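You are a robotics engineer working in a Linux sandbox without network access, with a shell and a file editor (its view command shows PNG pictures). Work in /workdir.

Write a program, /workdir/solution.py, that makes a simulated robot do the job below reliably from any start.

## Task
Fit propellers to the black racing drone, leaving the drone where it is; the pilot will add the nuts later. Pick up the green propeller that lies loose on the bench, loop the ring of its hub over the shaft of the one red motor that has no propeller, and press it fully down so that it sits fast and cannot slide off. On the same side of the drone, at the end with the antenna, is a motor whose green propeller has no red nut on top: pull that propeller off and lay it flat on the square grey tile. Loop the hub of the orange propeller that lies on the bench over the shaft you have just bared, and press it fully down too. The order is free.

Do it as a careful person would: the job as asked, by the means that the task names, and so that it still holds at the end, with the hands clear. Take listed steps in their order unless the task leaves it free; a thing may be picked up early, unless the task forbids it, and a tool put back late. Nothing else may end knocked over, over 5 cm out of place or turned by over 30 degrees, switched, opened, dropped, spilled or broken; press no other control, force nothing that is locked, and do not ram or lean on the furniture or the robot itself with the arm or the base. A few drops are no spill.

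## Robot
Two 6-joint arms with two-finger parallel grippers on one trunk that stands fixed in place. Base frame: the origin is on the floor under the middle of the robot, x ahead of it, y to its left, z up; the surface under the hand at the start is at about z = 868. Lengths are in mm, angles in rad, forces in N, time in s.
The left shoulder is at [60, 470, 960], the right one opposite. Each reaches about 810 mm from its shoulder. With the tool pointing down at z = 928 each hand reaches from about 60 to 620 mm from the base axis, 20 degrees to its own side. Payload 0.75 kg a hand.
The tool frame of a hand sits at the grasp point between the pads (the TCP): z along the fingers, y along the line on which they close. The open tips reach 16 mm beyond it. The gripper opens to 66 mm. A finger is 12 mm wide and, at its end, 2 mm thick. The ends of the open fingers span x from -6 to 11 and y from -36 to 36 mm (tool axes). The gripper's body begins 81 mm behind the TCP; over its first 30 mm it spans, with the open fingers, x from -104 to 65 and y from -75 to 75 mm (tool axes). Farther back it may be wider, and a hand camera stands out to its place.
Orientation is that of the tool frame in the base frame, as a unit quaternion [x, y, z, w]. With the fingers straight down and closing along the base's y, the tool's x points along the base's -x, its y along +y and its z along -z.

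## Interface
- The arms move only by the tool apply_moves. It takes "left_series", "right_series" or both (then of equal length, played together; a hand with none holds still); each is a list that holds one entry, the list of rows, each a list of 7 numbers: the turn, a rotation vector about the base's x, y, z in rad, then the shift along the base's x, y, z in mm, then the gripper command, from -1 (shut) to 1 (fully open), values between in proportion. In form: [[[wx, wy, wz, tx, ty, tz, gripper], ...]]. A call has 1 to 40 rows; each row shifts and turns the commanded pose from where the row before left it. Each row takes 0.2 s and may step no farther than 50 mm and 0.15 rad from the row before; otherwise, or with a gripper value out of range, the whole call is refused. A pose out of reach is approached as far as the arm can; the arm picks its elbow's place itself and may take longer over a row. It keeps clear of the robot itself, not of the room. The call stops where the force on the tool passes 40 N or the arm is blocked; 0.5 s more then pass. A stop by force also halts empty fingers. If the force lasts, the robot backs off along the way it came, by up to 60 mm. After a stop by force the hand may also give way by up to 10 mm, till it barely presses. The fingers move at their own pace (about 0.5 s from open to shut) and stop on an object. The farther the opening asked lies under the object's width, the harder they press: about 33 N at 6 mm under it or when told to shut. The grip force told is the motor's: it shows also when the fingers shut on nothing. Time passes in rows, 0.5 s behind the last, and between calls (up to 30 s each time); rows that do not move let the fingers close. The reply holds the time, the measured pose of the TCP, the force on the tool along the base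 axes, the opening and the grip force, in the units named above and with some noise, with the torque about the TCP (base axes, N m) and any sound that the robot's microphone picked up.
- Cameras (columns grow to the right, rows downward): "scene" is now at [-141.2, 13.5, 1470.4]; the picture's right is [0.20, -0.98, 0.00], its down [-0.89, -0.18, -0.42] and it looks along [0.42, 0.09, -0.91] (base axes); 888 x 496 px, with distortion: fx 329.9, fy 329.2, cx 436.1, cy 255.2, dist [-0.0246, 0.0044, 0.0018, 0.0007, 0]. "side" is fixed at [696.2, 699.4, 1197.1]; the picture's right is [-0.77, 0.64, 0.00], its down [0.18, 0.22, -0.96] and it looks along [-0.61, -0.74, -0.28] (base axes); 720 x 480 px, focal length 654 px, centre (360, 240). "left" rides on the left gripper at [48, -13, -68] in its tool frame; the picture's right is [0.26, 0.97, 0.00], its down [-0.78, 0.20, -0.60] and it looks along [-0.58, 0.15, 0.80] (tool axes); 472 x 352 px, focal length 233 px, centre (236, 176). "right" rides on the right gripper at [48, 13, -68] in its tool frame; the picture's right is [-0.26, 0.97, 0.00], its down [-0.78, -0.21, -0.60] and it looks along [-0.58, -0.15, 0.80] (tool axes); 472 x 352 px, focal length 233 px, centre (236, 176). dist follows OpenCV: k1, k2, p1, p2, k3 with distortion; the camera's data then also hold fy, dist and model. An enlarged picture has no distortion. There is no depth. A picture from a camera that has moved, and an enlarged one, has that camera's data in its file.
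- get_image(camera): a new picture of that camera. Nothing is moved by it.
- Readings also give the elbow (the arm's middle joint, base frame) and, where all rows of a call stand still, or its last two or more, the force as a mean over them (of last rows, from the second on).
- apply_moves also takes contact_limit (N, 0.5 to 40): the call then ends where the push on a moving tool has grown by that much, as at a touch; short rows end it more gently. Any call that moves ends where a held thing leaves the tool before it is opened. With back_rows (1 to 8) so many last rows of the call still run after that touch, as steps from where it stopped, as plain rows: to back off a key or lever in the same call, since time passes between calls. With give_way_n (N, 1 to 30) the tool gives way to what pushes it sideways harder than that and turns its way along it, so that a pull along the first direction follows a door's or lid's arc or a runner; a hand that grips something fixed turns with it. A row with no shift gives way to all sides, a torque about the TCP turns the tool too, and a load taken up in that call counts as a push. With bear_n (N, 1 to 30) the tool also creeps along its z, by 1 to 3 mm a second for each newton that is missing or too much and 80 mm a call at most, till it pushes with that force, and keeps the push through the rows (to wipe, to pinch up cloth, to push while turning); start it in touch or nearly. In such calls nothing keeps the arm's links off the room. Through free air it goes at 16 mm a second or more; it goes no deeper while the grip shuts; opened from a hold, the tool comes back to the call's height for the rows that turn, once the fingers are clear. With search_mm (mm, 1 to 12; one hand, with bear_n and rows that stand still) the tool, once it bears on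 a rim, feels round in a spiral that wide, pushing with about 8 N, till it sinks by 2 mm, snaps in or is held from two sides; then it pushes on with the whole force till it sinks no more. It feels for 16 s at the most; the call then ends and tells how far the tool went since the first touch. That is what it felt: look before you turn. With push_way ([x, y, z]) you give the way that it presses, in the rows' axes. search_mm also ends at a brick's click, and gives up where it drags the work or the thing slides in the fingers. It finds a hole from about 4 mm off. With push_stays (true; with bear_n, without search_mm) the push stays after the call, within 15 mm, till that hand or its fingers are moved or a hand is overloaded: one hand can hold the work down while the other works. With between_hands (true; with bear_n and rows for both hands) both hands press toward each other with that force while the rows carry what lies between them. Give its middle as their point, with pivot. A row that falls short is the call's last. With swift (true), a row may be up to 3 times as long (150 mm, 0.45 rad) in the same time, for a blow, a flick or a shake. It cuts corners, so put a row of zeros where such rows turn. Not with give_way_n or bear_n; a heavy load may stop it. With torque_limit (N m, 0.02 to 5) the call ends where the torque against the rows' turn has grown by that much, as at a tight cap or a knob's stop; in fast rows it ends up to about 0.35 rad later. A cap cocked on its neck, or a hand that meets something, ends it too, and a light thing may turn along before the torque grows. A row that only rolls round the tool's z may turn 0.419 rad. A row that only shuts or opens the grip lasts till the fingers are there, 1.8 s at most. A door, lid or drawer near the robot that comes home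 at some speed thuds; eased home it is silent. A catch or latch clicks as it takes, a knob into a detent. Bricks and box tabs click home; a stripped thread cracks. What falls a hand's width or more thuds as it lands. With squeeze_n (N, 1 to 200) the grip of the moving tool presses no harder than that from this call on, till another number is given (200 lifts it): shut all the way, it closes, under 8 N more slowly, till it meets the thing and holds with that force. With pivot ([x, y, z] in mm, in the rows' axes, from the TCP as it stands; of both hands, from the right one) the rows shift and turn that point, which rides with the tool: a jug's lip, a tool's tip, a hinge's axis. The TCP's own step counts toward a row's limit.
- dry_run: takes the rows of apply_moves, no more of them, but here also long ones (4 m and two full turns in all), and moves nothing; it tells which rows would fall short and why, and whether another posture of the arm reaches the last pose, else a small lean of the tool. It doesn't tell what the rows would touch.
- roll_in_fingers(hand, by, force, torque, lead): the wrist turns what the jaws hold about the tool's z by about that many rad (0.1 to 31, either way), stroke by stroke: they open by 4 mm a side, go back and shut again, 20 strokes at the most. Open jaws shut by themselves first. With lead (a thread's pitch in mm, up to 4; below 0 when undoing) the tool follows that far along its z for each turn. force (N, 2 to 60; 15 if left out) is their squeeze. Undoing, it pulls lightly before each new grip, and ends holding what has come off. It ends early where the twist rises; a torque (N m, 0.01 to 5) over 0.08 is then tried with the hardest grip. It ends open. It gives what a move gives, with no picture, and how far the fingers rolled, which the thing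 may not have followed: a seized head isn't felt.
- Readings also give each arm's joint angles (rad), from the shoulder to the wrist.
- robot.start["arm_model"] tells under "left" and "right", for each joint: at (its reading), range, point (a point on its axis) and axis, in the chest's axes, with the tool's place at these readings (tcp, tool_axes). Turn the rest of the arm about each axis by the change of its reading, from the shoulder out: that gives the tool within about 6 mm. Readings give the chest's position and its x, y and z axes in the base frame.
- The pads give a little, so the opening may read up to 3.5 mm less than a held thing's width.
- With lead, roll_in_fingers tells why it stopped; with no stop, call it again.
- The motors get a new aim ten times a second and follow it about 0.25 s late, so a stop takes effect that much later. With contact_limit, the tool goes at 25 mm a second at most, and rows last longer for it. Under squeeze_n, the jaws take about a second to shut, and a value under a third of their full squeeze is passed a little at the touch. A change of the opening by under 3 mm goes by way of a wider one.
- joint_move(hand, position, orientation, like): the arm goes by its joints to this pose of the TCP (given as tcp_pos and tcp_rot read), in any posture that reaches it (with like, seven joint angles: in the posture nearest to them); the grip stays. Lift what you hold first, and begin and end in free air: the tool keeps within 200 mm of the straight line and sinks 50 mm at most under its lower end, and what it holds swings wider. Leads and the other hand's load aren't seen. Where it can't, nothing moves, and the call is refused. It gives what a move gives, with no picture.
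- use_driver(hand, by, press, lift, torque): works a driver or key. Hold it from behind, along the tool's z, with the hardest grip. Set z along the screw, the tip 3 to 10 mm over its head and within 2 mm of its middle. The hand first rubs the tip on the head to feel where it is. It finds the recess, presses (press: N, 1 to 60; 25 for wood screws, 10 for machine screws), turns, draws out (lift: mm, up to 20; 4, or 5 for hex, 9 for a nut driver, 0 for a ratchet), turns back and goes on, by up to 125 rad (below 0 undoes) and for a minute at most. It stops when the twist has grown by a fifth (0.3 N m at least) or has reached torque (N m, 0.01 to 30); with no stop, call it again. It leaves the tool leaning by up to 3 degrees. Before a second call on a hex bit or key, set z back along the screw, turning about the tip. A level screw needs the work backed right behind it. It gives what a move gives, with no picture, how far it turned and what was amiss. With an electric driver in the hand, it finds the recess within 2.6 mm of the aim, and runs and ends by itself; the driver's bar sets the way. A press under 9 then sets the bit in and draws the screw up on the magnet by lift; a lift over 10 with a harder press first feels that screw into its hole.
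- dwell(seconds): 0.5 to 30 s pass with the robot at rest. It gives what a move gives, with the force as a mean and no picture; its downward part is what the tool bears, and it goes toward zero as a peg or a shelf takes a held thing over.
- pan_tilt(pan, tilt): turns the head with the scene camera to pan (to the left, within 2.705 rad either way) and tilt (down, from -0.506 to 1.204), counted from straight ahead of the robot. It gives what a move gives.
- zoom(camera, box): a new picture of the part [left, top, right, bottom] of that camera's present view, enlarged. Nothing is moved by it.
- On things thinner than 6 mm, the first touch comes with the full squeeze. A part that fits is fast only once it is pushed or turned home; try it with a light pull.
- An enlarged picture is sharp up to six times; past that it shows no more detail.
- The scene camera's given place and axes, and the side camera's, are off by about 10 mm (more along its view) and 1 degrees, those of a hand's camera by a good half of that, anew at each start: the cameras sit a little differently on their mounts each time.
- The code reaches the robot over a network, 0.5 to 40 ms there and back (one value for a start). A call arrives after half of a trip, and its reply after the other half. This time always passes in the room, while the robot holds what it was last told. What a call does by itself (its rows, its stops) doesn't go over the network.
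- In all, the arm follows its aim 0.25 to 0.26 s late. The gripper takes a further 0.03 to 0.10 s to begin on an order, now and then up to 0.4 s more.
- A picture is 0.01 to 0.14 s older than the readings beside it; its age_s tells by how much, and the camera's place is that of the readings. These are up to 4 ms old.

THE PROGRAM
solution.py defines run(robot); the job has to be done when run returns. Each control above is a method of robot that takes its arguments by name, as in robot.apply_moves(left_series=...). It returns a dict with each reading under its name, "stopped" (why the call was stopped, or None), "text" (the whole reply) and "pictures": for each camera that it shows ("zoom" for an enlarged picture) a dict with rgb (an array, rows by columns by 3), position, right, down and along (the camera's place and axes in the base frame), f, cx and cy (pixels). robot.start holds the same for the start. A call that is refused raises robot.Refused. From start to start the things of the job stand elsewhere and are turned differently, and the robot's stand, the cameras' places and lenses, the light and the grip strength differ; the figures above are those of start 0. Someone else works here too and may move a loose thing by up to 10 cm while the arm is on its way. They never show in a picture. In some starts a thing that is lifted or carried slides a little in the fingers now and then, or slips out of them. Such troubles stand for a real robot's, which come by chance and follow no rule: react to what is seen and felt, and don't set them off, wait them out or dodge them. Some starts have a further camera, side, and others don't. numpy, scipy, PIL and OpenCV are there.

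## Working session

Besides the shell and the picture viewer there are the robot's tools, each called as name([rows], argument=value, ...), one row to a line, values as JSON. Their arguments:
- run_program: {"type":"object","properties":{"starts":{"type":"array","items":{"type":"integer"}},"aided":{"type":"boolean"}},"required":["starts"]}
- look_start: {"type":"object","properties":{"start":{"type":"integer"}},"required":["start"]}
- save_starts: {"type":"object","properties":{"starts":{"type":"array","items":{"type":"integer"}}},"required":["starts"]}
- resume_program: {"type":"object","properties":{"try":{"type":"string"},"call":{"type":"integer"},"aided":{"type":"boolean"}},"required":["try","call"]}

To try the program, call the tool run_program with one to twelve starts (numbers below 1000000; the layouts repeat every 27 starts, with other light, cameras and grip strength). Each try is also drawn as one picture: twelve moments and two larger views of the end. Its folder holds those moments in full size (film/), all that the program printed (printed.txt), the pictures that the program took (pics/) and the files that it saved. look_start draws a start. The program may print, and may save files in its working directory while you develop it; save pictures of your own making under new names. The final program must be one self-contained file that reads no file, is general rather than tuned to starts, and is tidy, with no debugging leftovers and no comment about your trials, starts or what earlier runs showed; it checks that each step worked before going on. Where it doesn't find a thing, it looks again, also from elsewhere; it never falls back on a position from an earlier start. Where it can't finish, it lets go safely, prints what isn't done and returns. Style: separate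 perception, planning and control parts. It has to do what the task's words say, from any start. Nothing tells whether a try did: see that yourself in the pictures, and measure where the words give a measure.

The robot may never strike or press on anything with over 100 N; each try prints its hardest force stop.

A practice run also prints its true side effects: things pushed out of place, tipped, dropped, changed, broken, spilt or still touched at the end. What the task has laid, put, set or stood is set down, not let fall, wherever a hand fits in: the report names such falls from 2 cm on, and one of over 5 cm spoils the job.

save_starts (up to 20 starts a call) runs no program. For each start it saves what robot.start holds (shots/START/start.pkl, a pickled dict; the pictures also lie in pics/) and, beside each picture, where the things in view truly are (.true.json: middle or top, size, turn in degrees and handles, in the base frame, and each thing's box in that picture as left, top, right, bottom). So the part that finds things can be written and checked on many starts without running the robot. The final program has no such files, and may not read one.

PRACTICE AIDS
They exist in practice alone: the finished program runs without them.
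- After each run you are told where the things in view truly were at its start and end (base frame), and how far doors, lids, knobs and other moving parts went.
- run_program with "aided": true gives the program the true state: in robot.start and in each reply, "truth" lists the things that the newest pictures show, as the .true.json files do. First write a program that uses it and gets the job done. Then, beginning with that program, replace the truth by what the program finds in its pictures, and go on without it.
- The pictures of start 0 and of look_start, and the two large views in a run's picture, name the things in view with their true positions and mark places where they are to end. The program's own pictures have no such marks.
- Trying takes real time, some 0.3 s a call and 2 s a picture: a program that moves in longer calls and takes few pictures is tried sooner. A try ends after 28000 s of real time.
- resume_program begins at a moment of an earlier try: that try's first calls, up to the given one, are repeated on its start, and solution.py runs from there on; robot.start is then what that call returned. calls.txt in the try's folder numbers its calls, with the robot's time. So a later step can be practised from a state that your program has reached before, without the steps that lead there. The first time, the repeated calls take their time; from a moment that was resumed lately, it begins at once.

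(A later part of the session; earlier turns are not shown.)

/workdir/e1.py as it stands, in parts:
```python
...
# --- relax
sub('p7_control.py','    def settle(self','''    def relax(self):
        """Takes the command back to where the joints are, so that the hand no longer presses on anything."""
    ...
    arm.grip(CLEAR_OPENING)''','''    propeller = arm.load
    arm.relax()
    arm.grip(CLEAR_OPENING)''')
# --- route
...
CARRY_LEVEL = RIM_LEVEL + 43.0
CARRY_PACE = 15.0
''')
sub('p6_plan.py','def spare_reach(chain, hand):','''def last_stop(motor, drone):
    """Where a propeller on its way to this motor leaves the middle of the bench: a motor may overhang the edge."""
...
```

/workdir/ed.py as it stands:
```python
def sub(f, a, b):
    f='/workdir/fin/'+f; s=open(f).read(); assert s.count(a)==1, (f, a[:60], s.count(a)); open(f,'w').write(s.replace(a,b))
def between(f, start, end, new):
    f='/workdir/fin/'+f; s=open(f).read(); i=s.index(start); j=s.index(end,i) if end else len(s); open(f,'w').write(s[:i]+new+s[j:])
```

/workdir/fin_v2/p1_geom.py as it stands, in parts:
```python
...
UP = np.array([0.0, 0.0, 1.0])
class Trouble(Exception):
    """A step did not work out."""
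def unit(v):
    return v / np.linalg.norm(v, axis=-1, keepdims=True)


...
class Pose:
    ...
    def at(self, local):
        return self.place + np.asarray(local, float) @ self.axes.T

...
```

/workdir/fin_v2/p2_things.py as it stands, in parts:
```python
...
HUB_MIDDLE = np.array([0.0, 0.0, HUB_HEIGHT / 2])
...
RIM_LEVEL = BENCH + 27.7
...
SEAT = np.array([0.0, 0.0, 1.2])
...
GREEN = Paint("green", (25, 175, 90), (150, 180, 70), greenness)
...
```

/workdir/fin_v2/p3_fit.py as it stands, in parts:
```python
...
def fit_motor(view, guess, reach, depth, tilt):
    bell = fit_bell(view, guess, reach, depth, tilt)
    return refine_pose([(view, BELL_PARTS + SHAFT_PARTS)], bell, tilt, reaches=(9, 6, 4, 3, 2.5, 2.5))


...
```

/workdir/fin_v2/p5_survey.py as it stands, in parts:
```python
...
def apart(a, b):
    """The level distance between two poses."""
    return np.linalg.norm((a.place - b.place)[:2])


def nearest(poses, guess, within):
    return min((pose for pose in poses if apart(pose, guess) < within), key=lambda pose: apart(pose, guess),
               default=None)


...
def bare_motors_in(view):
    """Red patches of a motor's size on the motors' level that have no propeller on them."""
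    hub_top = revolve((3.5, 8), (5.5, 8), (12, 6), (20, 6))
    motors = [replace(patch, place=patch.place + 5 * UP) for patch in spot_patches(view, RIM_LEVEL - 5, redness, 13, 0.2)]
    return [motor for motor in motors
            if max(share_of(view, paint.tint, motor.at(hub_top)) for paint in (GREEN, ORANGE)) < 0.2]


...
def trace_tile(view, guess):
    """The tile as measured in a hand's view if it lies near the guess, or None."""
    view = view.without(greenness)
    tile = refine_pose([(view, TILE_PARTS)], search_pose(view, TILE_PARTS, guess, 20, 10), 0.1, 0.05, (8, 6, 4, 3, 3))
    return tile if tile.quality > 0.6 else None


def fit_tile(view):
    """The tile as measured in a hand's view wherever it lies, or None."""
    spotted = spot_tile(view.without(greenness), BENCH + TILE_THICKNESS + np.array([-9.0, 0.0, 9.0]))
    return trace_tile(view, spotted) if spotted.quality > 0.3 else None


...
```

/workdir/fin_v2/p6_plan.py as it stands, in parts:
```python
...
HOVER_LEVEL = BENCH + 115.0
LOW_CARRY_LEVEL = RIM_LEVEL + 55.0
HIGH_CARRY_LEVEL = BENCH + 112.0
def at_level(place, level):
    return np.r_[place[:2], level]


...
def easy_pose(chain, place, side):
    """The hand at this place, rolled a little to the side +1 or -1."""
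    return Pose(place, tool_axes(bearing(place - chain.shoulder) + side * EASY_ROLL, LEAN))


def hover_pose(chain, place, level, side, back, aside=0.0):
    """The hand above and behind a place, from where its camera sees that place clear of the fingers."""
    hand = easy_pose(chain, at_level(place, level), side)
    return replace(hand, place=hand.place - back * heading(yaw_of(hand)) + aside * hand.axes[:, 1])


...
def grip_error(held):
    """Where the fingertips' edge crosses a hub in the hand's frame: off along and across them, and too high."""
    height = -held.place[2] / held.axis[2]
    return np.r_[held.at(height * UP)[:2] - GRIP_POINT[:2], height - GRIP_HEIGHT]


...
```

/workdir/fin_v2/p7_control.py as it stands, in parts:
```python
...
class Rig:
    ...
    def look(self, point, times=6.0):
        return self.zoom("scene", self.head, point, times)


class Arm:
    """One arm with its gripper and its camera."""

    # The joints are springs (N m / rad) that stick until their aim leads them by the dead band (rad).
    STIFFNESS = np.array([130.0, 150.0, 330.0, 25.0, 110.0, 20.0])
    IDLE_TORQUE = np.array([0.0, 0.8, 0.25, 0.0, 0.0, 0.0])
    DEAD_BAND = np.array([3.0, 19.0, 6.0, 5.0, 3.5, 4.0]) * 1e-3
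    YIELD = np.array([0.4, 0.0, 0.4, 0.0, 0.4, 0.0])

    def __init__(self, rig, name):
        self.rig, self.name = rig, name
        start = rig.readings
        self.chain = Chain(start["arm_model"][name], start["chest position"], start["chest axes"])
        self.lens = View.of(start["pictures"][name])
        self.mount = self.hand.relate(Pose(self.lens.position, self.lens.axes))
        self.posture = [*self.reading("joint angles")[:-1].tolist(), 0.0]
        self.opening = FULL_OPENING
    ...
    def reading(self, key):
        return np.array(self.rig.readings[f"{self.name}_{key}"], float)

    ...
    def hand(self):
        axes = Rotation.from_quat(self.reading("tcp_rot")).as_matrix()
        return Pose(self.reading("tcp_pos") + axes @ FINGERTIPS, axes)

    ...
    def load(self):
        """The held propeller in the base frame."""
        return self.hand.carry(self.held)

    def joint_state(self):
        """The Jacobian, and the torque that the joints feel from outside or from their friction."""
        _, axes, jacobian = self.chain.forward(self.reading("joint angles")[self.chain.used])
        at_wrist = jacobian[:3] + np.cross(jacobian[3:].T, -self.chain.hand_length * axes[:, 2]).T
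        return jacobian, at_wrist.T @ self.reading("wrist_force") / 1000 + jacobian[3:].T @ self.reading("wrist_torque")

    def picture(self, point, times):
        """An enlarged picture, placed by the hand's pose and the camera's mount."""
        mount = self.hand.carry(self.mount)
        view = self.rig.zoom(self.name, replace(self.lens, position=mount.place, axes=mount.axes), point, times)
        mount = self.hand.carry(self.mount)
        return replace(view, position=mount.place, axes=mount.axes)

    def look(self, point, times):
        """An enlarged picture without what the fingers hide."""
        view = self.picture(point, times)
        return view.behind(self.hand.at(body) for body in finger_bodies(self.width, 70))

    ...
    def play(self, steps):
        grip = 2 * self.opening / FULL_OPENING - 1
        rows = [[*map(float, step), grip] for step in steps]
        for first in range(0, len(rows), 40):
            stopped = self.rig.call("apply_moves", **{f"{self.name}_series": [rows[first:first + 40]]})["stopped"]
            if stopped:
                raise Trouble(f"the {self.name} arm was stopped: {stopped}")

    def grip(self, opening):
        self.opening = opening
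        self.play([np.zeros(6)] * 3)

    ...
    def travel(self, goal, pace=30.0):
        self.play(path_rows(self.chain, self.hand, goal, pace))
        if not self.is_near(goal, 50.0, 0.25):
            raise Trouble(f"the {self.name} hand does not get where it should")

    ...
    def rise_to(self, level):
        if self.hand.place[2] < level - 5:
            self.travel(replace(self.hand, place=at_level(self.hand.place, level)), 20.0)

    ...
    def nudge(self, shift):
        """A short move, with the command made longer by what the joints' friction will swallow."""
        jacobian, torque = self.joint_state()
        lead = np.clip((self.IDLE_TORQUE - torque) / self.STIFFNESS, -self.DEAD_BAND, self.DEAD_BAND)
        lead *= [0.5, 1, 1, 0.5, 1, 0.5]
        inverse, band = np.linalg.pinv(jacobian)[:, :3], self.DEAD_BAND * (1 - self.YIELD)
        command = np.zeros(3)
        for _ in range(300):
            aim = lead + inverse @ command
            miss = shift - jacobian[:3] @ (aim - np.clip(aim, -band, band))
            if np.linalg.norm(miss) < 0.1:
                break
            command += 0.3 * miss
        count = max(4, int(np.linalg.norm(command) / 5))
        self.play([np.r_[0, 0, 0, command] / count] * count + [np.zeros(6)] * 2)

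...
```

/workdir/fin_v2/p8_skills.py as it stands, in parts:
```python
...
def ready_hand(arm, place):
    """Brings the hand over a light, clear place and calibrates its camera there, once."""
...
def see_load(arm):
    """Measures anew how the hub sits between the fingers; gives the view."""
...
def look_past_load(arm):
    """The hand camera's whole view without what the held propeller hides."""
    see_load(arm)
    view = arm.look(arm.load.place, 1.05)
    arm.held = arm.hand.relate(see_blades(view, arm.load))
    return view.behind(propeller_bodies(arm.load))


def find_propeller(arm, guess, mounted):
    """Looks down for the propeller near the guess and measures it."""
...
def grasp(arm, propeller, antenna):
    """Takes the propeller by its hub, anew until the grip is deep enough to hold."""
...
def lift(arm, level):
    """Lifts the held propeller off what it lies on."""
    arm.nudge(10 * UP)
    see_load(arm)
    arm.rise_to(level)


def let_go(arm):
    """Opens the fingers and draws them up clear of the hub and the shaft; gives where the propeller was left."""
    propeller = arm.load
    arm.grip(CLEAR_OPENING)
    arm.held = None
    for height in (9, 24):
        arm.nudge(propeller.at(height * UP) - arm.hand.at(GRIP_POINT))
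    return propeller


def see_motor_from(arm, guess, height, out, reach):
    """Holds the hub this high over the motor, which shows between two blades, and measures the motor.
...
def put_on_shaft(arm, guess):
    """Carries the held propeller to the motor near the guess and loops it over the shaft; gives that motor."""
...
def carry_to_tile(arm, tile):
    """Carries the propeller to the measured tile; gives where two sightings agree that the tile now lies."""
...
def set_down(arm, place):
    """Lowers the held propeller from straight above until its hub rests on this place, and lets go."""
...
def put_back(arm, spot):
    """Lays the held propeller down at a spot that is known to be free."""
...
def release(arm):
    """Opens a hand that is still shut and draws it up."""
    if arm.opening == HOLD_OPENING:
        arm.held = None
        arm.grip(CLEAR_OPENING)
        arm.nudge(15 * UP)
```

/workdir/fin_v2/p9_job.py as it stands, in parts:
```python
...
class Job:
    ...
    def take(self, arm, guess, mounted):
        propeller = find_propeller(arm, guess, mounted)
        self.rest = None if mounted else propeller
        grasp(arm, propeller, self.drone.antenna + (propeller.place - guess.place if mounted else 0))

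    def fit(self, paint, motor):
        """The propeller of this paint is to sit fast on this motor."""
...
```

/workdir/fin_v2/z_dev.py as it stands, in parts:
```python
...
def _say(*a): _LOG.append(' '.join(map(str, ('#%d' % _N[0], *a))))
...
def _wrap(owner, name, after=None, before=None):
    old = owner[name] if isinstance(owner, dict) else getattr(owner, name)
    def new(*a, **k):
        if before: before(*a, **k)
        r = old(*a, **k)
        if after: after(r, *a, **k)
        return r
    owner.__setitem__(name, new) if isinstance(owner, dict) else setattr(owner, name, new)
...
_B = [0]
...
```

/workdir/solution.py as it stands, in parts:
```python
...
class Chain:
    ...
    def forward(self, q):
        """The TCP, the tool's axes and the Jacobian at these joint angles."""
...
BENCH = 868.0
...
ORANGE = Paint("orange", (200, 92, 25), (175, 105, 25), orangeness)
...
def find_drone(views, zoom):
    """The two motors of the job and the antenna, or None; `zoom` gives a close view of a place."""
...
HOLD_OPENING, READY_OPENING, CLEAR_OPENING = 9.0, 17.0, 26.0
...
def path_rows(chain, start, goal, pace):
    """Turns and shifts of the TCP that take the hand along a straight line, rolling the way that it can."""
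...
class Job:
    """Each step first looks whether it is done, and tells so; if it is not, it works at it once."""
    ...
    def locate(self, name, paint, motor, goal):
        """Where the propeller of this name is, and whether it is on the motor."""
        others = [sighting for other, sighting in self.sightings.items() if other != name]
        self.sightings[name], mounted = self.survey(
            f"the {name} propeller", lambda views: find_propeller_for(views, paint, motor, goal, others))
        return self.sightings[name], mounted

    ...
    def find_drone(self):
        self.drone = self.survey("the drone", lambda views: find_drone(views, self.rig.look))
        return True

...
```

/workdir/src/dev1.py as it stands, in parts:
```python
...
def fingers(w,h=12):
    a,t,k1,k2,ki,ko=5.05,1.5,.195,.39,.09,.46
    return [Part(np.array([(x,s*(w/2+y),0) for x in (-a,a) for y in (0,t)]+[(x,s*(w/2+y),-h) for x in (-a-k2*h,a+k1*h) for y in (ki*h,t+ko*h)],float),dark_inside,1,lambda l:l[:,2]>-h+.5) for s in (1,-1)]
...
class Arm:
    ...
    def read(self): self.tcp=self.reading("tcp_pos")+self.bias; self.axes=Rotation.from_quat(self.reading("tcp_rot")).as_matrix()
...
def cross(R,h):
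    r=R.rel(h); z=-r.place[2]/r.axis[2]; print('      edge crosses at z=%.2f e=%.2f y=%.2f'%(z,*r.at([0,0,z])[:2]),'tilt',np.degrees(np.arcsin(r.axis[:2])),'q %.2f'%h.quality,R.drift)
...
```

```bash
cd /workdir && python - <<'E'
s=open('e1.py').read()
s=s[:s.index("sub('p6_plan.py','def spare_reach")]
s+=r"""
sub('p6_plan.py','def spare_reach(chain, hand):','''def stops_between(start, goal, drone):
    \"\"\"Stops that keep a load over the bench: a motor may overhang its edge, while the drone's middle does not.\"\"\"
    if np.linalg.norm((goal - start)[:2]) < 125:
        return []
    outer, inner = sorted((start, goal), key=lambda place: place[0])
    beside = outer[1] + np.clip(inner[1] - outer[1], -70, 70)
    return [np.array([max(outer[0], drone.middle[0] - 10), beside, CARRY_LEVEL])]


def spare_reach(chain, hand):''')
sub('p5_survey.py','''    antenna: np.ndarray

''','''    antenna: np.ndarray

    @property
    def middle(self):
        across = unit(np.cross(UP, self.rear.place - self.front.place))
        side = np.sign(across @ (self.antenna - self.rear.place))
        return (self.front.place + self.rear.place) / 2 + side * HALF_TRACK * across

''')
sub('p2_things.py','MOTOR_SPACING = 165.0\n','MOTOR_SPACING, HALF_TRACK = 165.0, 107.0     # between the motors of one side, and from them to the middle\n')
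between('p8_skills.py','PROPELLER_LOOKOUTS =','\n\ndef ready_hand','''PROPELLER_LOOKOUTS = ((45, 0), (120, 30), (-20, -30), (45, 70), (45, -70))
MOTOR_LOOKOUTS = ((45, 0), (60, 30), (60, -30), (20, 0))
TILE_LOOKOUTS = ((20, 0), (50, 25), (0, -25))
LADEN_TILE_LOOKOUTS = ((30, 0), (60, 40), (60, -40), (100, 0))
''')
between('p8_skills.py','def lift(arm, level):','def let_go','''def lift(arm):
    \"\"\"Lifts the held propeller off what it lies on.\"\"\"
    arm.nudge(10 * UP)
    see_load(arm)
    arm.rise_to(CARRY_LEVEL)


def carry(arm, stops):
    \"\"\"Takes the held propeller from stop to stop; at each it must still sit deep in the fingers.\"\"\"
    for stop in stops:
        arm.travel(easy_pose(arm.chain, stop, arm.side), CARRY_PACE)
        look_past_load(arm)
        if grip_error(arm.held)[2] > 2.2:
            raise Trouble(f"the {arm.held.paint.name} hub has slid in the fingers")


''')
between('p8_skills.py','def find_motor(arm, guess):','def offset_from_shaft','''def measure_motor(arm, guess):
    \"\"\"Looks down with the empty hand for the bare motor near the guess, and measures it.\"\"\"
    for back, aside in MOTOR_LOOKOUTS:
        arm.travel(hover_pose(arm.chain, guess.place, HOVER_LEVEL, arm.side, back, aside))
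        spotted = nearest(bare_motors_in(arm.look(guess.place, 1.05)), guess, 60)
        if spotted:
            motor = fit_motor(arm.look(spotted.at(HUB_MIDDLE), 4.0), spotted, 10, 15, 0.06)
            if motor.quality > 0.45 and abs(motor.place[2] - RIM_LEVEL) < 20:
                return motor
    raise Trouble(f"the {arm.name} camera does not find the bare motor")


def find_motor(arm, guess):
    \"\"\"Carries the propeller to the bare motor and measures that motor; looks round if it is not at the guess.\"\"\"
    for lookout in (None, *MOTOR_LOOKOUTS):
        motor = guess
        if lookout:
            arm.travel(hover_pose(arm.chain, guess.place, CARRY_LEVEL + 17, arm.side, *lookout), CARRY_PACE)
            motor = nearest(bare_motors_in(look_past_load(arm)), guess, 110)
        for out in (22, 26, 19) if motor else ():
            motor = see_motor_from(arm, motor, 43, out, 15)
            if motor.quality:
                return motor
    raise Trouble("the bare motor is no longer where it was")


''')
sub('p8_skills.py','               10.0 if reach > 10 else 5.0)','               CARRY_PACE if reach > 10 else 5.0)')
between('p8_skills.py','def carry_to_tile(arm, tile):','def set_down','''def carry_to_tile(arm, tile):
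    \"\"\"Carries the propeller over the tile; gives where two sightings in a row agree that the tile lies.\"\"\"
    lookouts = iter(LADEN_TILE_LOOKOUTS)
    for _ in range(6):
        arm.travel(hover_pose(arm.chain, tile.place, CARRY_LEVEL, arm.side, 15), CARRY_PACE)
        seen = trace_tile(look_past_load(arm), tile)
        if seen and apart(seen, tile) < 12:
            return seen
        for lookout in () if seen else lookouts:
            arm.travel(hover_pose(arm.chain, tile.place, HOVER_LEVEL + 12, arm.side, *lookout), CARRY_PACE)
            view = look_past_load(arm)
            seen = trace_tile(view, tile) or fit_tile(view)
            if seen:
                break
        if not seen or apart(seen, tile) > 125:
            break
        tile = seen
    raise Trouble("the tile is no longer where it was")


''')
between('p8_skills.py','def put_back(arm, spot):','def release','''def put_back(arm, spot, drone):
    \"\"\"Lays the held propeller down at a spot that is known to be free.\"\"\"
    see_load(arm)
    arm.nudge(14 * UP)
    arm.rise_to(CARRY_LEVEL)
    for stop in (*stops_between(arm.load.place, spot.place, drone), at_level(spot.place, CARRY_LEVEL)):
        arm.travel(easy_pose(arm.chain, stop, arm.side), CARRY_PACE)
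    set_down(arm, spot.place)


''')
sub('p9_job.py','''        self.take(arm, guess, mounted)
        if mounted:
            shaft = Pose(arm.load.at(-SEAT), arm.load.axes)
        else:
            lift(arm, LOW_CARRY_LEVEL)
            shaft = put_on_shaft(arm, motor)
''','''        shaft = None if mounted else measure_motor(arm, motor)
        self.take(arm, guess, mounted)
        if mounted:
            shaft = Pose(arm.load.at(-SEAT), arm.load.axes)
        else:
            lift(arm)
            carry(arm, stops_between(arm.load.place, shaft.place, self.drone))
            shaft = put_on_shaft(arm, shaft)
''')
sub('p9_job.py','lift(arm, HIGH_CARRY_LEVEL)','lift(arm)')
sub('p9_job.py','put_back(arm, self.rest)','put_back(arm, self.rest, self.drone)')
sub('p9_job.py','''        steps = {"fitting the green propeller": lambda: self.fit(GREEN, self.drone.front),
                 "laying the rear propeller on the tile": self.strip,
''','''        steps = {"laying the rear propeller on the tile": self.strip,
                 "fitting the green propeller": lambda: self.fit(GREEN, self.drone.front),
''')
sub('z_dev.py',"'find_propeller'):","'find_propeller', 'carry', 'measure_motor', 'put_back'):")
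sub('z_dev.py',"_B = [0]","_wrap(Arm, 'relax', lambda r, arm: _say('    relaxed F', arm.reading('wrist_force'), arm.reading('wrist_torque'), 'moved', (arm.hand.place - _B[0]).round(1)), lambda arm: _B.__setitem__(0, arm.hand.place))\n_B = [0]")
"""
open('e1.py','w').write(s)
E
python e1.py && ./mk.sh && grep -n "LOW_CARRY\|HIGH_CARRY" fin/*.py
```

```text
1671 solution.py
```

run_program(starts=[16,22])

```text
start 16: the program ran to its end; ended at 864 s after 570 calls; force stops 0; side effects: none; picture: runs/032_start16/film.png
truly, at the start (base frame, mm): front left motor middle [183.0, 89.0, 889.0], turned to -0.0 degrees (shut 0.0, open 360.0); rear left propeller middle [310.0, -25.0, 901.0], turned -90.0 degrees; fireproof tile middle [299.0, 375.0, 871.0], turned -90.0 degrees; rear left motor middle [298.0, -30.0, 889.0], turned to -0.0 degrees (shut 0.0, open 360.0); drone antenna middle [404.0, 41.0, 940.0], turned -135.0 degrees; racing drone middle [321.0, 99.0, 887.0], turned -135.0 degrees; front left propeller middle [305.0, -172.0, 873.0], turned -30.0 degrees; drone battery socket middle [396.0, 11.0, 889.0], turned to -0.0 degrees (shut 0.0, open 25.0); rear right propeller nut middle [448.0, 112.0, 908.0], turned -90.0 degrees; front right propeller nut middle [357.0, 244.0, 905.0], turned -85.0 degrees; front right propeller middle [350.0, 255.0, 899.0], turned -85.0 degrees; rear right propeller middle [447.0, 98.0, 901.0], turned -90.0 degrees; front right motor middle [345.0, 239.0, 890.0], turned to -0.0 degrees (shut 0.0, open 360.0); rear right motor middle [448.0, 112.0, 889.0], turned to -0.0 degrees (shut 0.0, open 360.0); plywood strip middle [452.0, -133.0, 877.0], turned -117.0 degrees; anticlockwise spare propeller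 middle [339.0, -285.0, 873.0], turned -90.0 degrees
truly, at the end (base frame, mm): front left motor middle [183.0, 92.0, 889.0], turned to -2.8 degrees (shut 0.0, open 360.0); rear left propeller middle [306.0, 373.0, 879.0], turned -53.0 degrees; fireproof tile middle [299.0, 375.0, 871.0], turned -90.0 degrees; rear left motor middle [297.0, -28.0, 889.0], turned to -12.9 degrees (shut 0.0, open 360.0); front right propeller nut middle [359.0, 245.0, 905.0], turned -86.0 degrees; front right propeller middle [351.0, 257.0, 899.0], turned -86.0 degrees; front right motor middle [347.0, 241.0, 890.0], turned to 0.0 degrees (shut 0.0, open 360.0); rear right propeller nut middle [448.0, 113.0, 908.0], turned -91.0 degrees; pencil middle [420.0, 460.0, 872.0], turned -30.0 degrees; racing drone middle [321.0, 101.0, 887.0], turned -135.0 degrees; rear right propeller middle [446.0, 98.0, 901.0], turned -91.0 degrees; drone antenna middle [403.0, 42.0, 940.0], turned -135.0 degrees; rear right motor middle [448.0, 113.0, 889.0], turned to 0.0 degrees (shut 0.0, open 360.0); tape measure middle [504.0, -196.0, 881.0], turned -114.0 degrees; tape measure hook middle [517.0, -216.0, 881.0], slid to -0.0 (shut 0.0, open 50.0); sanding sponge middle [528.0, 216.0, 881.0]
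truly, parts that move: front left motor turns from 0 (shut) to 360 (open) degrees: -0 at the start, -2.8 to 2 on the way, -2.8 at the end; rear left motor turns from 0 (shut) to 360 (open) degrees: -0 at the start, -12.9 to -0 on the way, -12.9 at the end; drone battery socket turns from 0 (shut) to 25 (open) degrees: -0 at the start, -0.2 to -0 on the way, -0.2 at the end; front right motor turns from 0 (shut) to 360 (open) degrees: -0 at the start, -0 to -0 on the way, 0 at the end; rear right motor turns from 0 (shut) to 360 (open) degrees: -0 at the start, -0 to -0 on the way, 0 at the end; tape measure hook slides from 0 (shut) to 50 (open) mm: -0 at the start, -0 to -0 on the way, -0 at the end; kitchen scale tare button slides from 0 (shut) to 2 (open) mm: -0 at the start, -0 to -0 on the way, -0 at the end
Done: laying the rear propeller on the tile.
Done: fitting the green propeller.
Done: fitting the orange propeller.
END t=858 calls 570 cpu 49
#71 heard: pop; #195 TROUBLE the green hub does not go over the shaft; #359 heard: snap; #495 heard: snap; #497 heard: pop; #553 heard: snap

start 22: the program ran to its end; ended at 595 s after 407 calls; force stops 0; side effects: none; picture: runs/032_start22/film.png
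truly, at the start (base frame, mm): front left motor middle [283.0, 89.0, 889.0], turned to -0.0 degrees (shut 0.0, open 360.0); rear left propeller middle [410.0, -25.0, 901.0], turned -90.0 degrees; fireproof tile middle [399.0, 375.0, 871.0], turned -90.0 degrees; rear left motor middle [398.0, -30.0, 889.0], turned to -0.0 degrees (shut 0.0, open 360.0); racing drone middle [421.0, 99.0, 887.0], turned -135.0 degrees; front left propeller middle [405.0, -172.0, 873.0], turned -30.0 degrees; drone antenna middle [504.0, 41.0, 940.0], turned -135.0 degrees; front right propeller middle [450.0, 255.0, 899.0], turned -85.0 degrees; front right propeller nut middle [457.0, 244.0, 905.0], turned -85.0 degrees; front right motor middle [445.0, 239.0, 890.0], turned to -0.0 degrees (shut 0.0, open 360.0); drone battery socket middle [496.0, 11.0, 889.0], turned to -0.0 degrees (shut 0.0, open 25.0); rear right propeller nut middle [548.0, 112.0, 908.0], turned -90.0 degrees; rear right propeller middle [547.0, 98.0, 901.0], turned -90.0 degrees; rear right motor middle [548.0, 112.0, 889.0], turned to -0.0 degrees (shut 0.0, open 360.0); anticlockwise spare propeller middle [439.0, -285.0, 873.0], turned -90.0 degrees; plywood strip middle [552.0, -133.0, 877.0], turned -117.0 degrees
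truly, at the end (base frame, mm): front left motor middle [285.0, 86.0, 889.0], turned to 1.4 degrees (shut 0.0, open 360.0); rear left propeller middle [412.0, 383.0, 879.0], turned -42.0 degrees; fireproof tile middle [399.0, 375.0, 871.0], turned -90.0 degrees; rear left motor middle [402.0, -30.0, 889.0], turned to 5.6 degrees (shut 0.0, open 360.0); front right propeller nut middle [455.0, 244.0, 905.0], turned -84.0 degrees; front right propeller middle [448.0, 256.0, 899.0], turned -84.0 degrees; front right motor middle [444.0, 240.0, 890.0], turned to -0.0 degrees (shut 0.0, open 360.0); front left propeller middle [284.0, 98.0, 901.0], turned 28.0 degrees; racing drone middle [423.0, 99.0, 887.0], turned -134.0 degrees; pencil middle [520.0, 460.0, 872.0], turned -30.0 degrees; anticlockwise spare propeller middle [393.0, -38.0, 901.0], turned -74.0 degrees; drone antenna middle [507.0, 42.0, 940.0], turned -134.0 degrees; rear right propeller nut middle [549.0, 115.0, 908.0], turned -89.0 degrees; rear right propeller middle [548.0, 100.0, 901.0], turned -89.0 degrees; rear right motor middle [549.0, 115.0, 889.0], turned to 0.0 degrees (shut 0.0, open 360.0); plywood strip middle [552.0, -133.0, 877.0], turned -117.0 degrees
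truly, parts that move: front left motor turns from 0 (shut) to 360 (open) degrees: -0 at the start, -0 to 4.7 on the way, 1.4 at the end; rear left motor turns from 0 (shut) to 360 (open) degrees: -0 at the start, -3.7 to 6.7 on the way, 5.6 at the end; front right motor turns from 0 (shut) to 360 (open) degrees: -0 at the start, -0 to -0 on the way, -0 at the end; drone battery socket turns from 0 (shut) to 25 (open) degrees: -0 at the start, -0.2 to -0 on the way, -0.2 at the end; rear right motor turns from 0 (shut) to 360 (open) degrees: -0 at the start, -0 to -0 on the way, 0 at the end; kitchen scale tare button slides from 0 (shut) to 2 (open) mm: -0 at the start, -0 to -0 on the way, -0 at the end; tape measure hook slides from 0 (shut) to 50 (open) mm: -0 at the start, -0 to -0 on the way, -0 at the end
Done: laying the rear propeller on the tile.
Done: fitting the green propeller.
Done: fitting the orange propeller.
END t=587 calls 407 cpu 45
#66 heard: pop; #229 heard: snap; #231 heard: pop; #282 heard: snap; #390 heard: snap
```

```bash
cd /workdir; f() { grep -v "creep\|beside" runs/$1/log.txt | awk -v a=$2 -v b=$3 '{n=substr($1,2)+0} n>=a && n<=b' | grep -v "props\|bare \[" | cut -c1-130; echo; }; f 032_start16 78 100 | grep -v "  hub"; f 032_start16 168 208; f 032_start16 357 364; f 032_start16 492 500;  f 032_start22 226 234; grep -h relaxed runs/032*/log.txt
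```

```text
#78     nudge [ 0.  0. 10.] got [-0.3 -0.8  9.3] F [ 0.6 -0.4 -9.8]
#79   load err [ 0.78 -0.05  0.87] tilt [30.1  0.4] w 12.4 10.5
#80   travel left [299. -25. 939.] miss [-0.1  0.4  0.2] rot 0.0
#80 CARRY_TO_TILE t=108
#81   travel left [279. 375. 939.] miss [ 1.  -5.9 27.9] rot 2.5
#82   load err [ 0.   -0.04  1.27] tilt [29.3  0.7] w 11.9 9.5
#83   blades 162.4 sense 1 q 0.76
#83   tile [293.64 372.08 875.27] tilt [1.4 1.5] q 0.89
#83 SET_DOWN t=114
#84   travel left [294. 372. 967.] miss [-4.9  5.  -2.3] rot 0.8
#85   travel left [294. 372. 910.] miss [ 3.5 -2.6  5.7] rot 0.4
#86   load err [ 0.01 -0.06  1.25] tilt [29.2  0.9] w 11.9 10.0
#87     nudge [ -3.5   2.6 -21.7] got [ -2.4   3.3 -22.3] F [-0.5 -1.7  7.5]
#88     nudge [-0.6 -0.3 -2.5] got [ 0.3  0.  -3.2] F [ 0.2 -0.1  8.6]
#89     nudge [-0.7 -0.4 -2.5] got [-0.  -0.8 -3.7] F [ 0.  -2.3  8.3]
#90     nudge [-0.7  0.  -2.5] got [-0.8  0.7 -4.3] F [-0.9  1.4  8. ]
#91     nudge [-0.3 -0.3 -2.5] got [-0.4 -0.3 -3.4] F [-1.4  0.2  8.1]
#92     nudge [-0.1 -0.2 -2.5] got [ 1.1 -0.9 -1.4] F [-2.1 -1.4 11.1]
#93     nudge [-0.7  0.3 -2.5] got [ 1.3 -0.5 -0.5] F [-3.4 -3.4 17.3]
#93 LET_GO t=129
#94     relaxed F [2.1 0.  4. ] [0.19 0.22 0.2 ] moved [ 0.8 -0.9  0.4]
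#95   grip 26.0 25.9 0.0
#96     nudge [-0.8  1.1  4.1] got [-2.4  2.2  4.3] F [  1.6  -1.2 -11.7]
#97     nudge [ 1.3 -0.9 14.8] got [ 2.1 -2.1 17.3] F [  2.6   0.6 -13. ]
#98   travel left [ 297.  370. 1043.] miss [ 3.3 -2.  -1.1] rot 0.3
#99   travel left [ 330.  300. 1120.] miss [0.2 1.3 4.6] rot 1.1

#171   hub [ 286.95 -177.8   865.22] tilt [ 1.8 -2.7] q 0.84
#172   hub [ 286.96 -177.8   865.23] tilt [ 1.8 -2.7] q 0.83
#172   SUNK [ 0.12 -0.11  0.52]
#173   grip 9.0 12.4 10.4
#174   hub [ 287.6  -177.97  865.41] tilt [ 1.6 -4.4] q 0.88
#174   load err [1.   0.03 0.65] tilt [31.  -0.1] w 12.4 10.4
#174 LIFT t=248
#175     nudge [ 0.  0. 10.] got [-1.5 -1.4  8.8] F [  1.   -0.9 -11.5]
#176   hub [ 286.05 -179.48  874.24] tilt [ 2.6 -3.2] q 0.89
#176   load err [0.98 0.01 0.57] tilt [31.   0.4] w 12.4 10.6
#177   travel right [ 286. -180.  939.] miss [ 0.9  1.9 -0.9] rot 0.1
#177 CARRY t=252
#178   travel right [299.  18. 939.] miss [-1.9  1.1  9.1] rot 2.1
#179   hub [296.86  19.51 943.95] tilt [ 2.  -0.9] q 0.88
#179   load err [0.97 0.05 0.69] tilt [30.6 -0.1] w 12.4 10.9
#180   blades -127.2 sense -1 q 0.74
#180 FIND_MOTOR t=255
#181   travel right [173.  52. 944.] miss [  3.3   1.6 -16.7] rot 1.6
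#182     nudge [-2.9 -0.4 17.6] got [-4.9 -0.4 15. ] F [  0.6   0.2 -10.2]
#183   hub [171.01  53.03 937.39] tilt [2.6 0.3] q 0.85
#183   load err [0.5  0.06 1.4 ] tilt [29.7 -0.7] w 12.2 10.2
#184   motor [177.46  88.49 899.1 ] tilt [ 2.8 -1.6] q 0.62
#184   ring moved [-0.   -0.05 -0.  ] q 0.85
#184 APPROACH_SHAFT t=260
#185   travel right [177.  61. 933.] miss [-2.2  3.3 15.3] rot 1.7
#186     nudge [  2.1  -4.2 -16.1] got [  2.7  -4.7 -15.8] F [1.8 8.8 4.1]
#187   hub [176.98  59.7  927.89] tilt [ 2.2 -3.6] q 0.85
#187   load err [0.49 0.06 1.42] tilt [29.7 -0.7] w 12.2 9.9
#188   motor [178.68  88.2  899.87] tilt [ 2.7 -1.6] q 0.61
#188   ring moved [-0.   -0.05 -0.  ] q 0.88
#189     nudge [ 2.9 27.7 -2.1] got [ 5.1 25.9 -5.4] F [ -2.  -19.1  -2.3]
#190     nudge [-2.1  1.7  3.3] got [-2.2  1.6  1.9] F [ -1.6 -18.6  -1.2]
#191     nudge [-0.1  0.3 -3.1] got [0.5 2.3 0.4] F [0.2 3.9 5.3]
#192     nudge [-0.6 -2.  -3.5] got [-0.1 -2.  -3.5] F [0.6 5.3 5.7]
#192 LOOP_OVER_SHAFT t=271
#193   hub [179.38  86.94 918.22] tilt [ 4.3 -2.6] q 0.93
#193   load err [-0.37  0.04  4.11] tilt [32.1  0.2] w 11.1 8.3
#193   ring moved [-0.15 -0.    0.01] q 0.85
#194     nudge [ 0.  0. 14.] got [-0.9 -0.1 15.9] F [-0.9 -6.4 -7.4]
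#195   hub [178.38  86.63 934.19] tilt [ 4.7 -0.7] q 0.89
#195   load err [-0.37  0.04  4.11] tilt [32.3  0.3] w 11.1 7.6
#195 TROUBLE the green hub does not go over the shaft
#195 PUT_BACK t=273
#196   hub [178.37  86.63 934.18] tilt [ 4.8 -0.6] q 0.88
#196   load err [-0.37  0.04  4.11] tilt [32.3  0.3] w 11.1 7.6
#197     nudge [ 0.  0. 14.] got [-1.7  1.2 12.7] F [ 0.7  1.2 -8.6]
#198   travel right [299.  18. 939.] miss [-1.3  3.   7.7] rot 0.9
#199   travel right [ 283. -175.  939.] miss [-0.3 -1.3 13.5] rot 0.9
#199 SET_DOWN t=281
#200   travel right [ 284. -174.  952.] miss [ 1.8 -0.8  1.2] rot 0.5
#201   travel right [ 284. -174.  905.] miss [-0.2  0.7 10.9] rot 1.5
#202   hub [ 282.96 -173.85  908.03] tilt [-0.9 -1.1] q 0.96
#202   load err [-0.38  0.04  4.16] tilt [32.4  0.2] w 11.1 8.3
#203     nudge [  0.1  -0.8 -26.8] got [  1.   -1.  -27.8] F [-1.3  2.5  7.9]
#204     nudge [-0.5  0.1 -2.5] got [ 0.4 -0.1 -2.7] F [0.5 1.4 7. ]
#205     nudge [-0.7  0.1 -2.5] got [-0.8  1.4 -2.5] F [0.7 2.4 6.5]
#206     nudge [-0.3 -0.6 -2.5] got [-0.2  0.2 -3.4] F [-1.4  1.9  7.2]
#207     nudge [-0.2 -0.7 -2.5] got [ 0.7 -1.4 -3.6] F [-0.7  2.2  6.8]
#208     nudge [-0.5  0.  -2.5] got [ 0.4  0.6 -1.9] F [0.5 1.1 8.6]

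#357     nudge [-0.3 -0.5 -2.5] got [-0.2  0.5 -3.2] F [1.5 2.7 6.5]
#358     nudge [-0.2 -0.9 -2.5] got [-0.3 -1.4 -3.2] F [1.  4.3 4.9]
#359 heard: snap
#359     nudge [-0.   0.7 -2.5] got [ 0.4  1.4 -0.5] F [0.8 3.8 7.7]
#360     nudge [-0.4 -0.8 -1.5] got [-0.1  0.  -0.8] F [-1.   2.4  7.8]
#360 LET_GO t=542
#361     relaxed F [ 1.1 -0.6 -0.1] [ 0.03  0.12 -0.01] moved [-0.1 -0.   0. ]
#362   grip 26.0 25.9 0.0
#363     nudge [1.3 0.5 5. ] got [-0.1  0.5  5.6] F [-1.3 -7.  -3.9]
#364     nudge [ 2.3 -0.6 14.3] got [ 3.  -1.2 10.5] F [-0.1 -1.4 -8.9]

#492     nudge [-0.4 -0.  -2.5] got [-0.1  0.1 -2.8] F [ 1.  -0.8  6.1]
#493     nudge [-0.4 -0.  -2.5] got [ 0.2  0.4 -1. ] F [1.5 2.4 7.4]
#494     nudge [-0.7 -0.5 -2.5] got [-0.2  0.1 -1.3] F [0.8 1.4 6.9]
#495 heard: snap
#495     nudge [-0.5 -0.6 -2.5] got [ 0.2  0.1 -1.6] F [0.7 2.9 8.3]
#496     nudge [-0.8 -0.6 -1.5] got [0.1 0.2 0. ] F [1.6 3.7 9.3]
#496 LET_GO t=756
#497 heard: pop
#497     relaxed F [ 2.1  1.4 -1.9] [ 0.27 -0.03  0.06] moved [-0.8  0.5  0.1]
#498   grip 26.0 26.2 0.0
#499     nudge [ 2.1 -0.5  5.6] got [ 0.8 -1.   4.8] F [-1.5 -1.  -9.9]
#500     nudge [ 1.6  0.1 15.7] got [ 1.5  0.5 13.7] F [  0.7   1.5 -10.1]

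#226     nudge [-0.5 -0.4 -2.5] got [-0.4 -1.2 -4.1] F [3.  7.3 4.5]
#227     nudge [ 0.1  0.7 -2.5] got [-0.2  0.7 -1.7] F [0.1 2.1 5.8]
#228     nudge [ 0.3 -0.  -2.5] got [ 0.9 -0.3 -2.1] F [-0.3  2.9  5.8]
#229 heard: snap
#229     nudge [-0.5  0.2 -2.5] got [-0.2 -0.2 -2.6] F [-1.5 -4.7  4.2]
#230     nudge [-0.2  0.4 -1.5] got [ 0.   0.2 -0.1] F [ -2.9 -12.9   2.4]
#230 LET_GO t=334
#231 heard: pop
#231     relaxed F [-2.  -5.5 -1.5] [ 0.1  -0.11  0.08] moved [0.3 0.3 0.4]
#232   grip 26.0 26.2 0.0
#233     nudge [-0.  -0.1  5.1] got [0.3 0.2 6.6] F [-2.1 -8.8 -5.6]
#234     nudge [-0.9 -1.1 13.5] got [-2.4 -0.7 10.8] F [ 0.1 -0.2 -8. ]

#94     relaxed F [2.1 0.  4. ] [0.19 0.22 0.2 ] moved [ 0.8 -0.9  0.4]
#211     relaxed F [1.7 1.7 2. ] [ 0.01 -0.02 -0.03] moved [-0.3  0.1 -0.1]
#361     relaxed F [ 1.1 -0.6 -0.1] [ 0.03  0.12 -0.01] moved [-0.1 -0.   0. ]
#497     relaxed F [ 2.1  1.4 -1.9] [ 0.27 -0.03  0.06] moved [-0.8  0.5  0.1]
#555     relaxed F [-0.5  1.8  1.7] [-0.28 -0.1  -0.09] moved [-0.7 -0.2 -0.1]
#89     relaxed F [ 4.2 -2.9  2.1] [0.17 0.23 0.21] moved [ 0.4 -0.6  0. ]
#231     relaxed F [-2.  -5.5 -1.5] [ 0.1  -0.11  0.08] moved [0.3 0.3 0.4]
#285     relaxed F [-2.3  0.9 -0.6] [-0.17 -0.25  0.06] moved [-0.  -0.3  0.1]
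#392     relaxed F [ 3.7  5.2 -0.6] [-0.15  0.11 -0.09] moved [-0.2 -0.   0.1]
```

```bash
cd /workdir && cat > sl.py <<'E'
import sys,re,glob,numpy as np
for f in sorted(sum((glob.glob(f'runs/{p}*/log.txt') for p in sys.argv[1:]),[])):
    prev=None; out=[]; last=''
    for l in open(f):
        if ' GRASP' in l: prev=None
        if 'travel' in l or 'nudge' in l: last+= 'T' if 'travel' in l else 'n'
        m=re.search(r'load err \[(.*?)\].*w (\S+) (\S+)',l)
        if m:
            e=np.array(m[1].split(),float)
            if prev is not None and abs(e-prev).max()>0.4: out.append('%s %s h%.1f>%.1f al%+.1f w%s f%s'%(l.split()[0],last[-5:],prev[2],e[2],e[0]-prev[0],m[2],m[3]))
            prev=e; last=''
        if 'left the tool' in l and 'STOP' in l: out.append(l.split()[0]+' DROP')
    print(f[5:-8],' | '.join(out))
E
python sl.py 025 027 030 031 032
```

```text
025_start0 #393 nTTnn h1.6>1.3 al+0.7 w12.3 f17.5
025_start1 #345 TTnnn h2.5>2.0 al-1.2 w11.5 f13.9 | #346 DROP | #393 n h0.5>0.5 al+0.6 w12.3 f14.3 | #405 T h0.6>0.6 al-0.7 w12.0 f14.4
025_start2 
025_start3 #71 DROP
025_start4 #442 n h1.3>1.9 al-0.1 w10.8 f11.7 | #709  h0.6>1.1 al+1.1 w11.9 f15.4 | #903 n h0.2>1.0 al+0.8 w11.9 f15.4 | #1013 n h-0.0>1.4 al+1.7 w11.5 f14.8 | #1016 TT h1.4>3.1 al+0.0 w10.8 f13.0 | #1153 n h0.7>1.1 al+0.1 w11.9 f15.5
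025_start5 #99 TT h0.7>1.2 al+0.3 w12.2 f14.2 | #107 DROP | #299 TT h0.6>1.2 al+0.7 w12.0 f13.3 | #367 TT h1.1>1.8 al+1.0 w11.8 f13.7 | #484 n h0.8>1.3 al+1.0 w12.0 f13.3
027_start13 #291 n h0.6>0.9 al+0.7 w12.1 f13.1 | #294 TT h0.9>1.6 al-0.0 w12.1 f13.0
027_start3 #195 nnnnn h0.7>1.0 al+0.5 w12.2 f11.8 | #198 TT h1.0>1.0 al-0.5 w12.0 f11.5 | #277 DROP
027_start4 #80  h1.1>2.8 al-0.1 w10.8 f12.8 | #242 n h0.5>1.0 al+1.2 w11.5 f16.7
027_start5 #398 nnnnn h1.5>2.7 al+0.4 w11.8 f13.6 | #426 nnnnn h2.7>1.6 al-1.4 w12.2 f15.6 | #480 TTnnn h1.6>1.0 al-0.1 w12.4 f13.7 | #485 TT h1.0>1.7 al-0.0 w12.0 f14.3
030_start14 #260 nnnnn h1.1>1.9 al+0.2 w11.1 f14.1
030_start15 #121  h0.8>0.4 al-0.0 w12.2 f18.7 | #367 Tnnnn h1.6>0.9 al-0.1 w12.2 f18.8
030_start16 #216 TT h0.9>1.7 al-0.6 w11.9 f9.7 | #220 TT h1.7>2.9 al-0.1 w11.1 f7.5
030_start17 #318 TT h0.7>0.8 al-0.6 w12.2 f16.5
031_start18 #230 nnnnn h0.7>1.2 al+0.1 w12.2 f16.5
031_start19 #213 TT h1.1>1.2 al-0.6 w11.8 f11.6 | #296 TT h0.3>0.7 al+0.0 w12.3 f15.8
031_start20 #73 TT h0.9>1.2 al-0.5 w12.2 f14.8 | #237 nnnnn h0.7>0.9 al+0.8 w12.2 f14.2 | #379 nTTnn h1.6>0.9 al-0.2 w12.3 f15.0 | #397 nnn h1.0>0.5 al-0.0 w12.3 f14.3
031_start21 #59 DROP | #165 DROP | #299 nnnnn h0.7>1.2 al+1.2 w12.0 f15.9 | #306 TT h1.2>1.1 al-0.5 w11.5 f15.6 | #503 nTTnn h1.4>0.9 al-0.2 w12.0 f15.9
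031_start22 #76 n h0.9>0.8 al+0.4 w12.1 f15.8 | #302 TT h0.8>2.0 al-0.5 w11.0 f13.2 | #515 nnnnn h1.9>1.4 al-0.0 w10.9 f12.9
031_start23 #68 DROP | #283 TT h0.4>2.8 al-1.1 w11.2 f8.9
032_start16 #79 nnnnn h0.5>0.9 al+0.6 w12.4 f10.5 | #82 TT h0.9>1.3 al-0.8 w11.9 f9.5 | #183 Tn h0.7>1.4 al-0.5 w12.2 f10.2 | #193 nnnn h1.4>4.1 al-0.9 w11.1 f8.3
032_start22 #190 nnnn h0.5>0.8 al+0.5 w12.1 f18.0
```

```bash
cd /workdir && cat > e2.py <<'E'
from ed import *
sub('p8_skills.py','''    arm.relax()
    arm.grip(CLEAR_OPENING)''','''    arm.grip(CLEAR_OPENING)''')
sub('p7_control.py','''    def picture(self, point, times):''','''    def lead(self):
        """How far each joint's aim now leads it against its friction."""
        lead = (self.IDLE_TORQUE - self.joint_state()[1]) / self.STIFFNESS
        return np.clip(lead, -self.DEAD_BAND, self.DEAD_BAND) * [0.5, 1, 1, 0.5, 1, 0.5]

    def against_friction(self, steps):
        """These steps, made longer where a joint sets off or turns back by what its friction will swallow."""
        angles, lead = self.reading("joint angles")[self.chain.used], self.lead()
        offset = self.chain.forward(angles)[2] @ lead
        for step in steps:
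            jacobian = self.chain.forward(angles)[2]
            turns = np.linalg.lstsq(jacobian, np.roll(step, 3), rcond=1e-5)[0]
            lead = lead + (np.sign(turns) * self.SLACK - lead) * np.minimum(abs(turns) / 0.004, 1)
            step, offset = step + np.roll(jacobian @ lead - offset, 3), jacobian @ lead
            angles = angles + turns
            count = int(max(np.linalg.norm(step[:3]) / 0.145, np.linalg.norm(step[3:]) / 45)) + 1
            yield from [step / count] * count

    def picture(self, point, times):''')
sub('p7_control.py','''    YIELD = np.array([0.4, 0.0, 0.4, 0.0, 0.4, 0.0])
''','''    SLACK = DEAD_BAND * [0.6, 1.0, 0.6, 1.0, 0.6, 1.0]      # what a joint has not made up of it when a move ends
''')
sub('p7_control.py','self.play(path_rows(self.chain, self.hand, goal, pace))','self.play(self.against_friction(path_rows(self.chain, self.hand, goal, pace)))')
between('p7_control.py','''        jacobian, torque = self.joint_state()
        lead = np.clip((self.IDLE''','''            if np.linalg.norm(miss) < 0.1''','''        jacobian, lead = self.joint_state()[0], self.lead()
        inverse, command = np.linalg.pinv(jacobian)[:, :3], np.zeros(3)
        for _ in range(300):
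            aim = lead + inverse @ command
            miss = shift - jacobian[:3] @ (aim - np.clip(aim, -self.SLACK, self.SLACK))
''')
E
python e2.py && ./mk.sh && cat > expA.py <<'E'

def _run(robot):
    global HOLD_OPENING
    job = Job(robot); job.find_drone()
    guess, _ = job.locate('orange', ORANGE, job.drone.rear, job.drone.rear)
    arm = job.rig.arms[1]; ready_hand(arm, guess.place)
    home = guess.place.copy()
    for hold, pace in ((9, 30), (10.7, 30), (7, 30), (9, 10), (10.7, 10), (7, 10)):
        HOLD_OPENING = hold
        out = []
        try:
            guess = find_propeller(arm, guess, False)
            grasp(arm, guess, job.drone.antenna)
            out.append('%.1f/%.1f w%.1f f%.0f:' % (*grip_error(arm.held)[[0, 2]], arm.width, arm.reading('finger_force')))
            arm.nudge(10 * UP); arm.rise_to(BENCH + 35)
            for k in range(6):
                goal = easy_pose(arm.chain, at_level(home + [0, 0 if k % 2 else -170, 0], BENCH + 35), arm.side)
                arm.travel(goal, pace); see_load(arm)
                out.append('%.1f/%.1f' % tuple(grip_error(arm.held)[[0, 2]]))
            set_down(arm, guess.place)
        except Trouble as t:
            out.append(str(t)[-30:]); guess = replace(guess, place=at_level(arm.hand.place, BENCH)); release(arm); arm.rise_to(HOVER_LEVEL)
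        print(hold, pace, *out)
E
cat expA.py >> solution.py
```

```text
1685 solution.py
```

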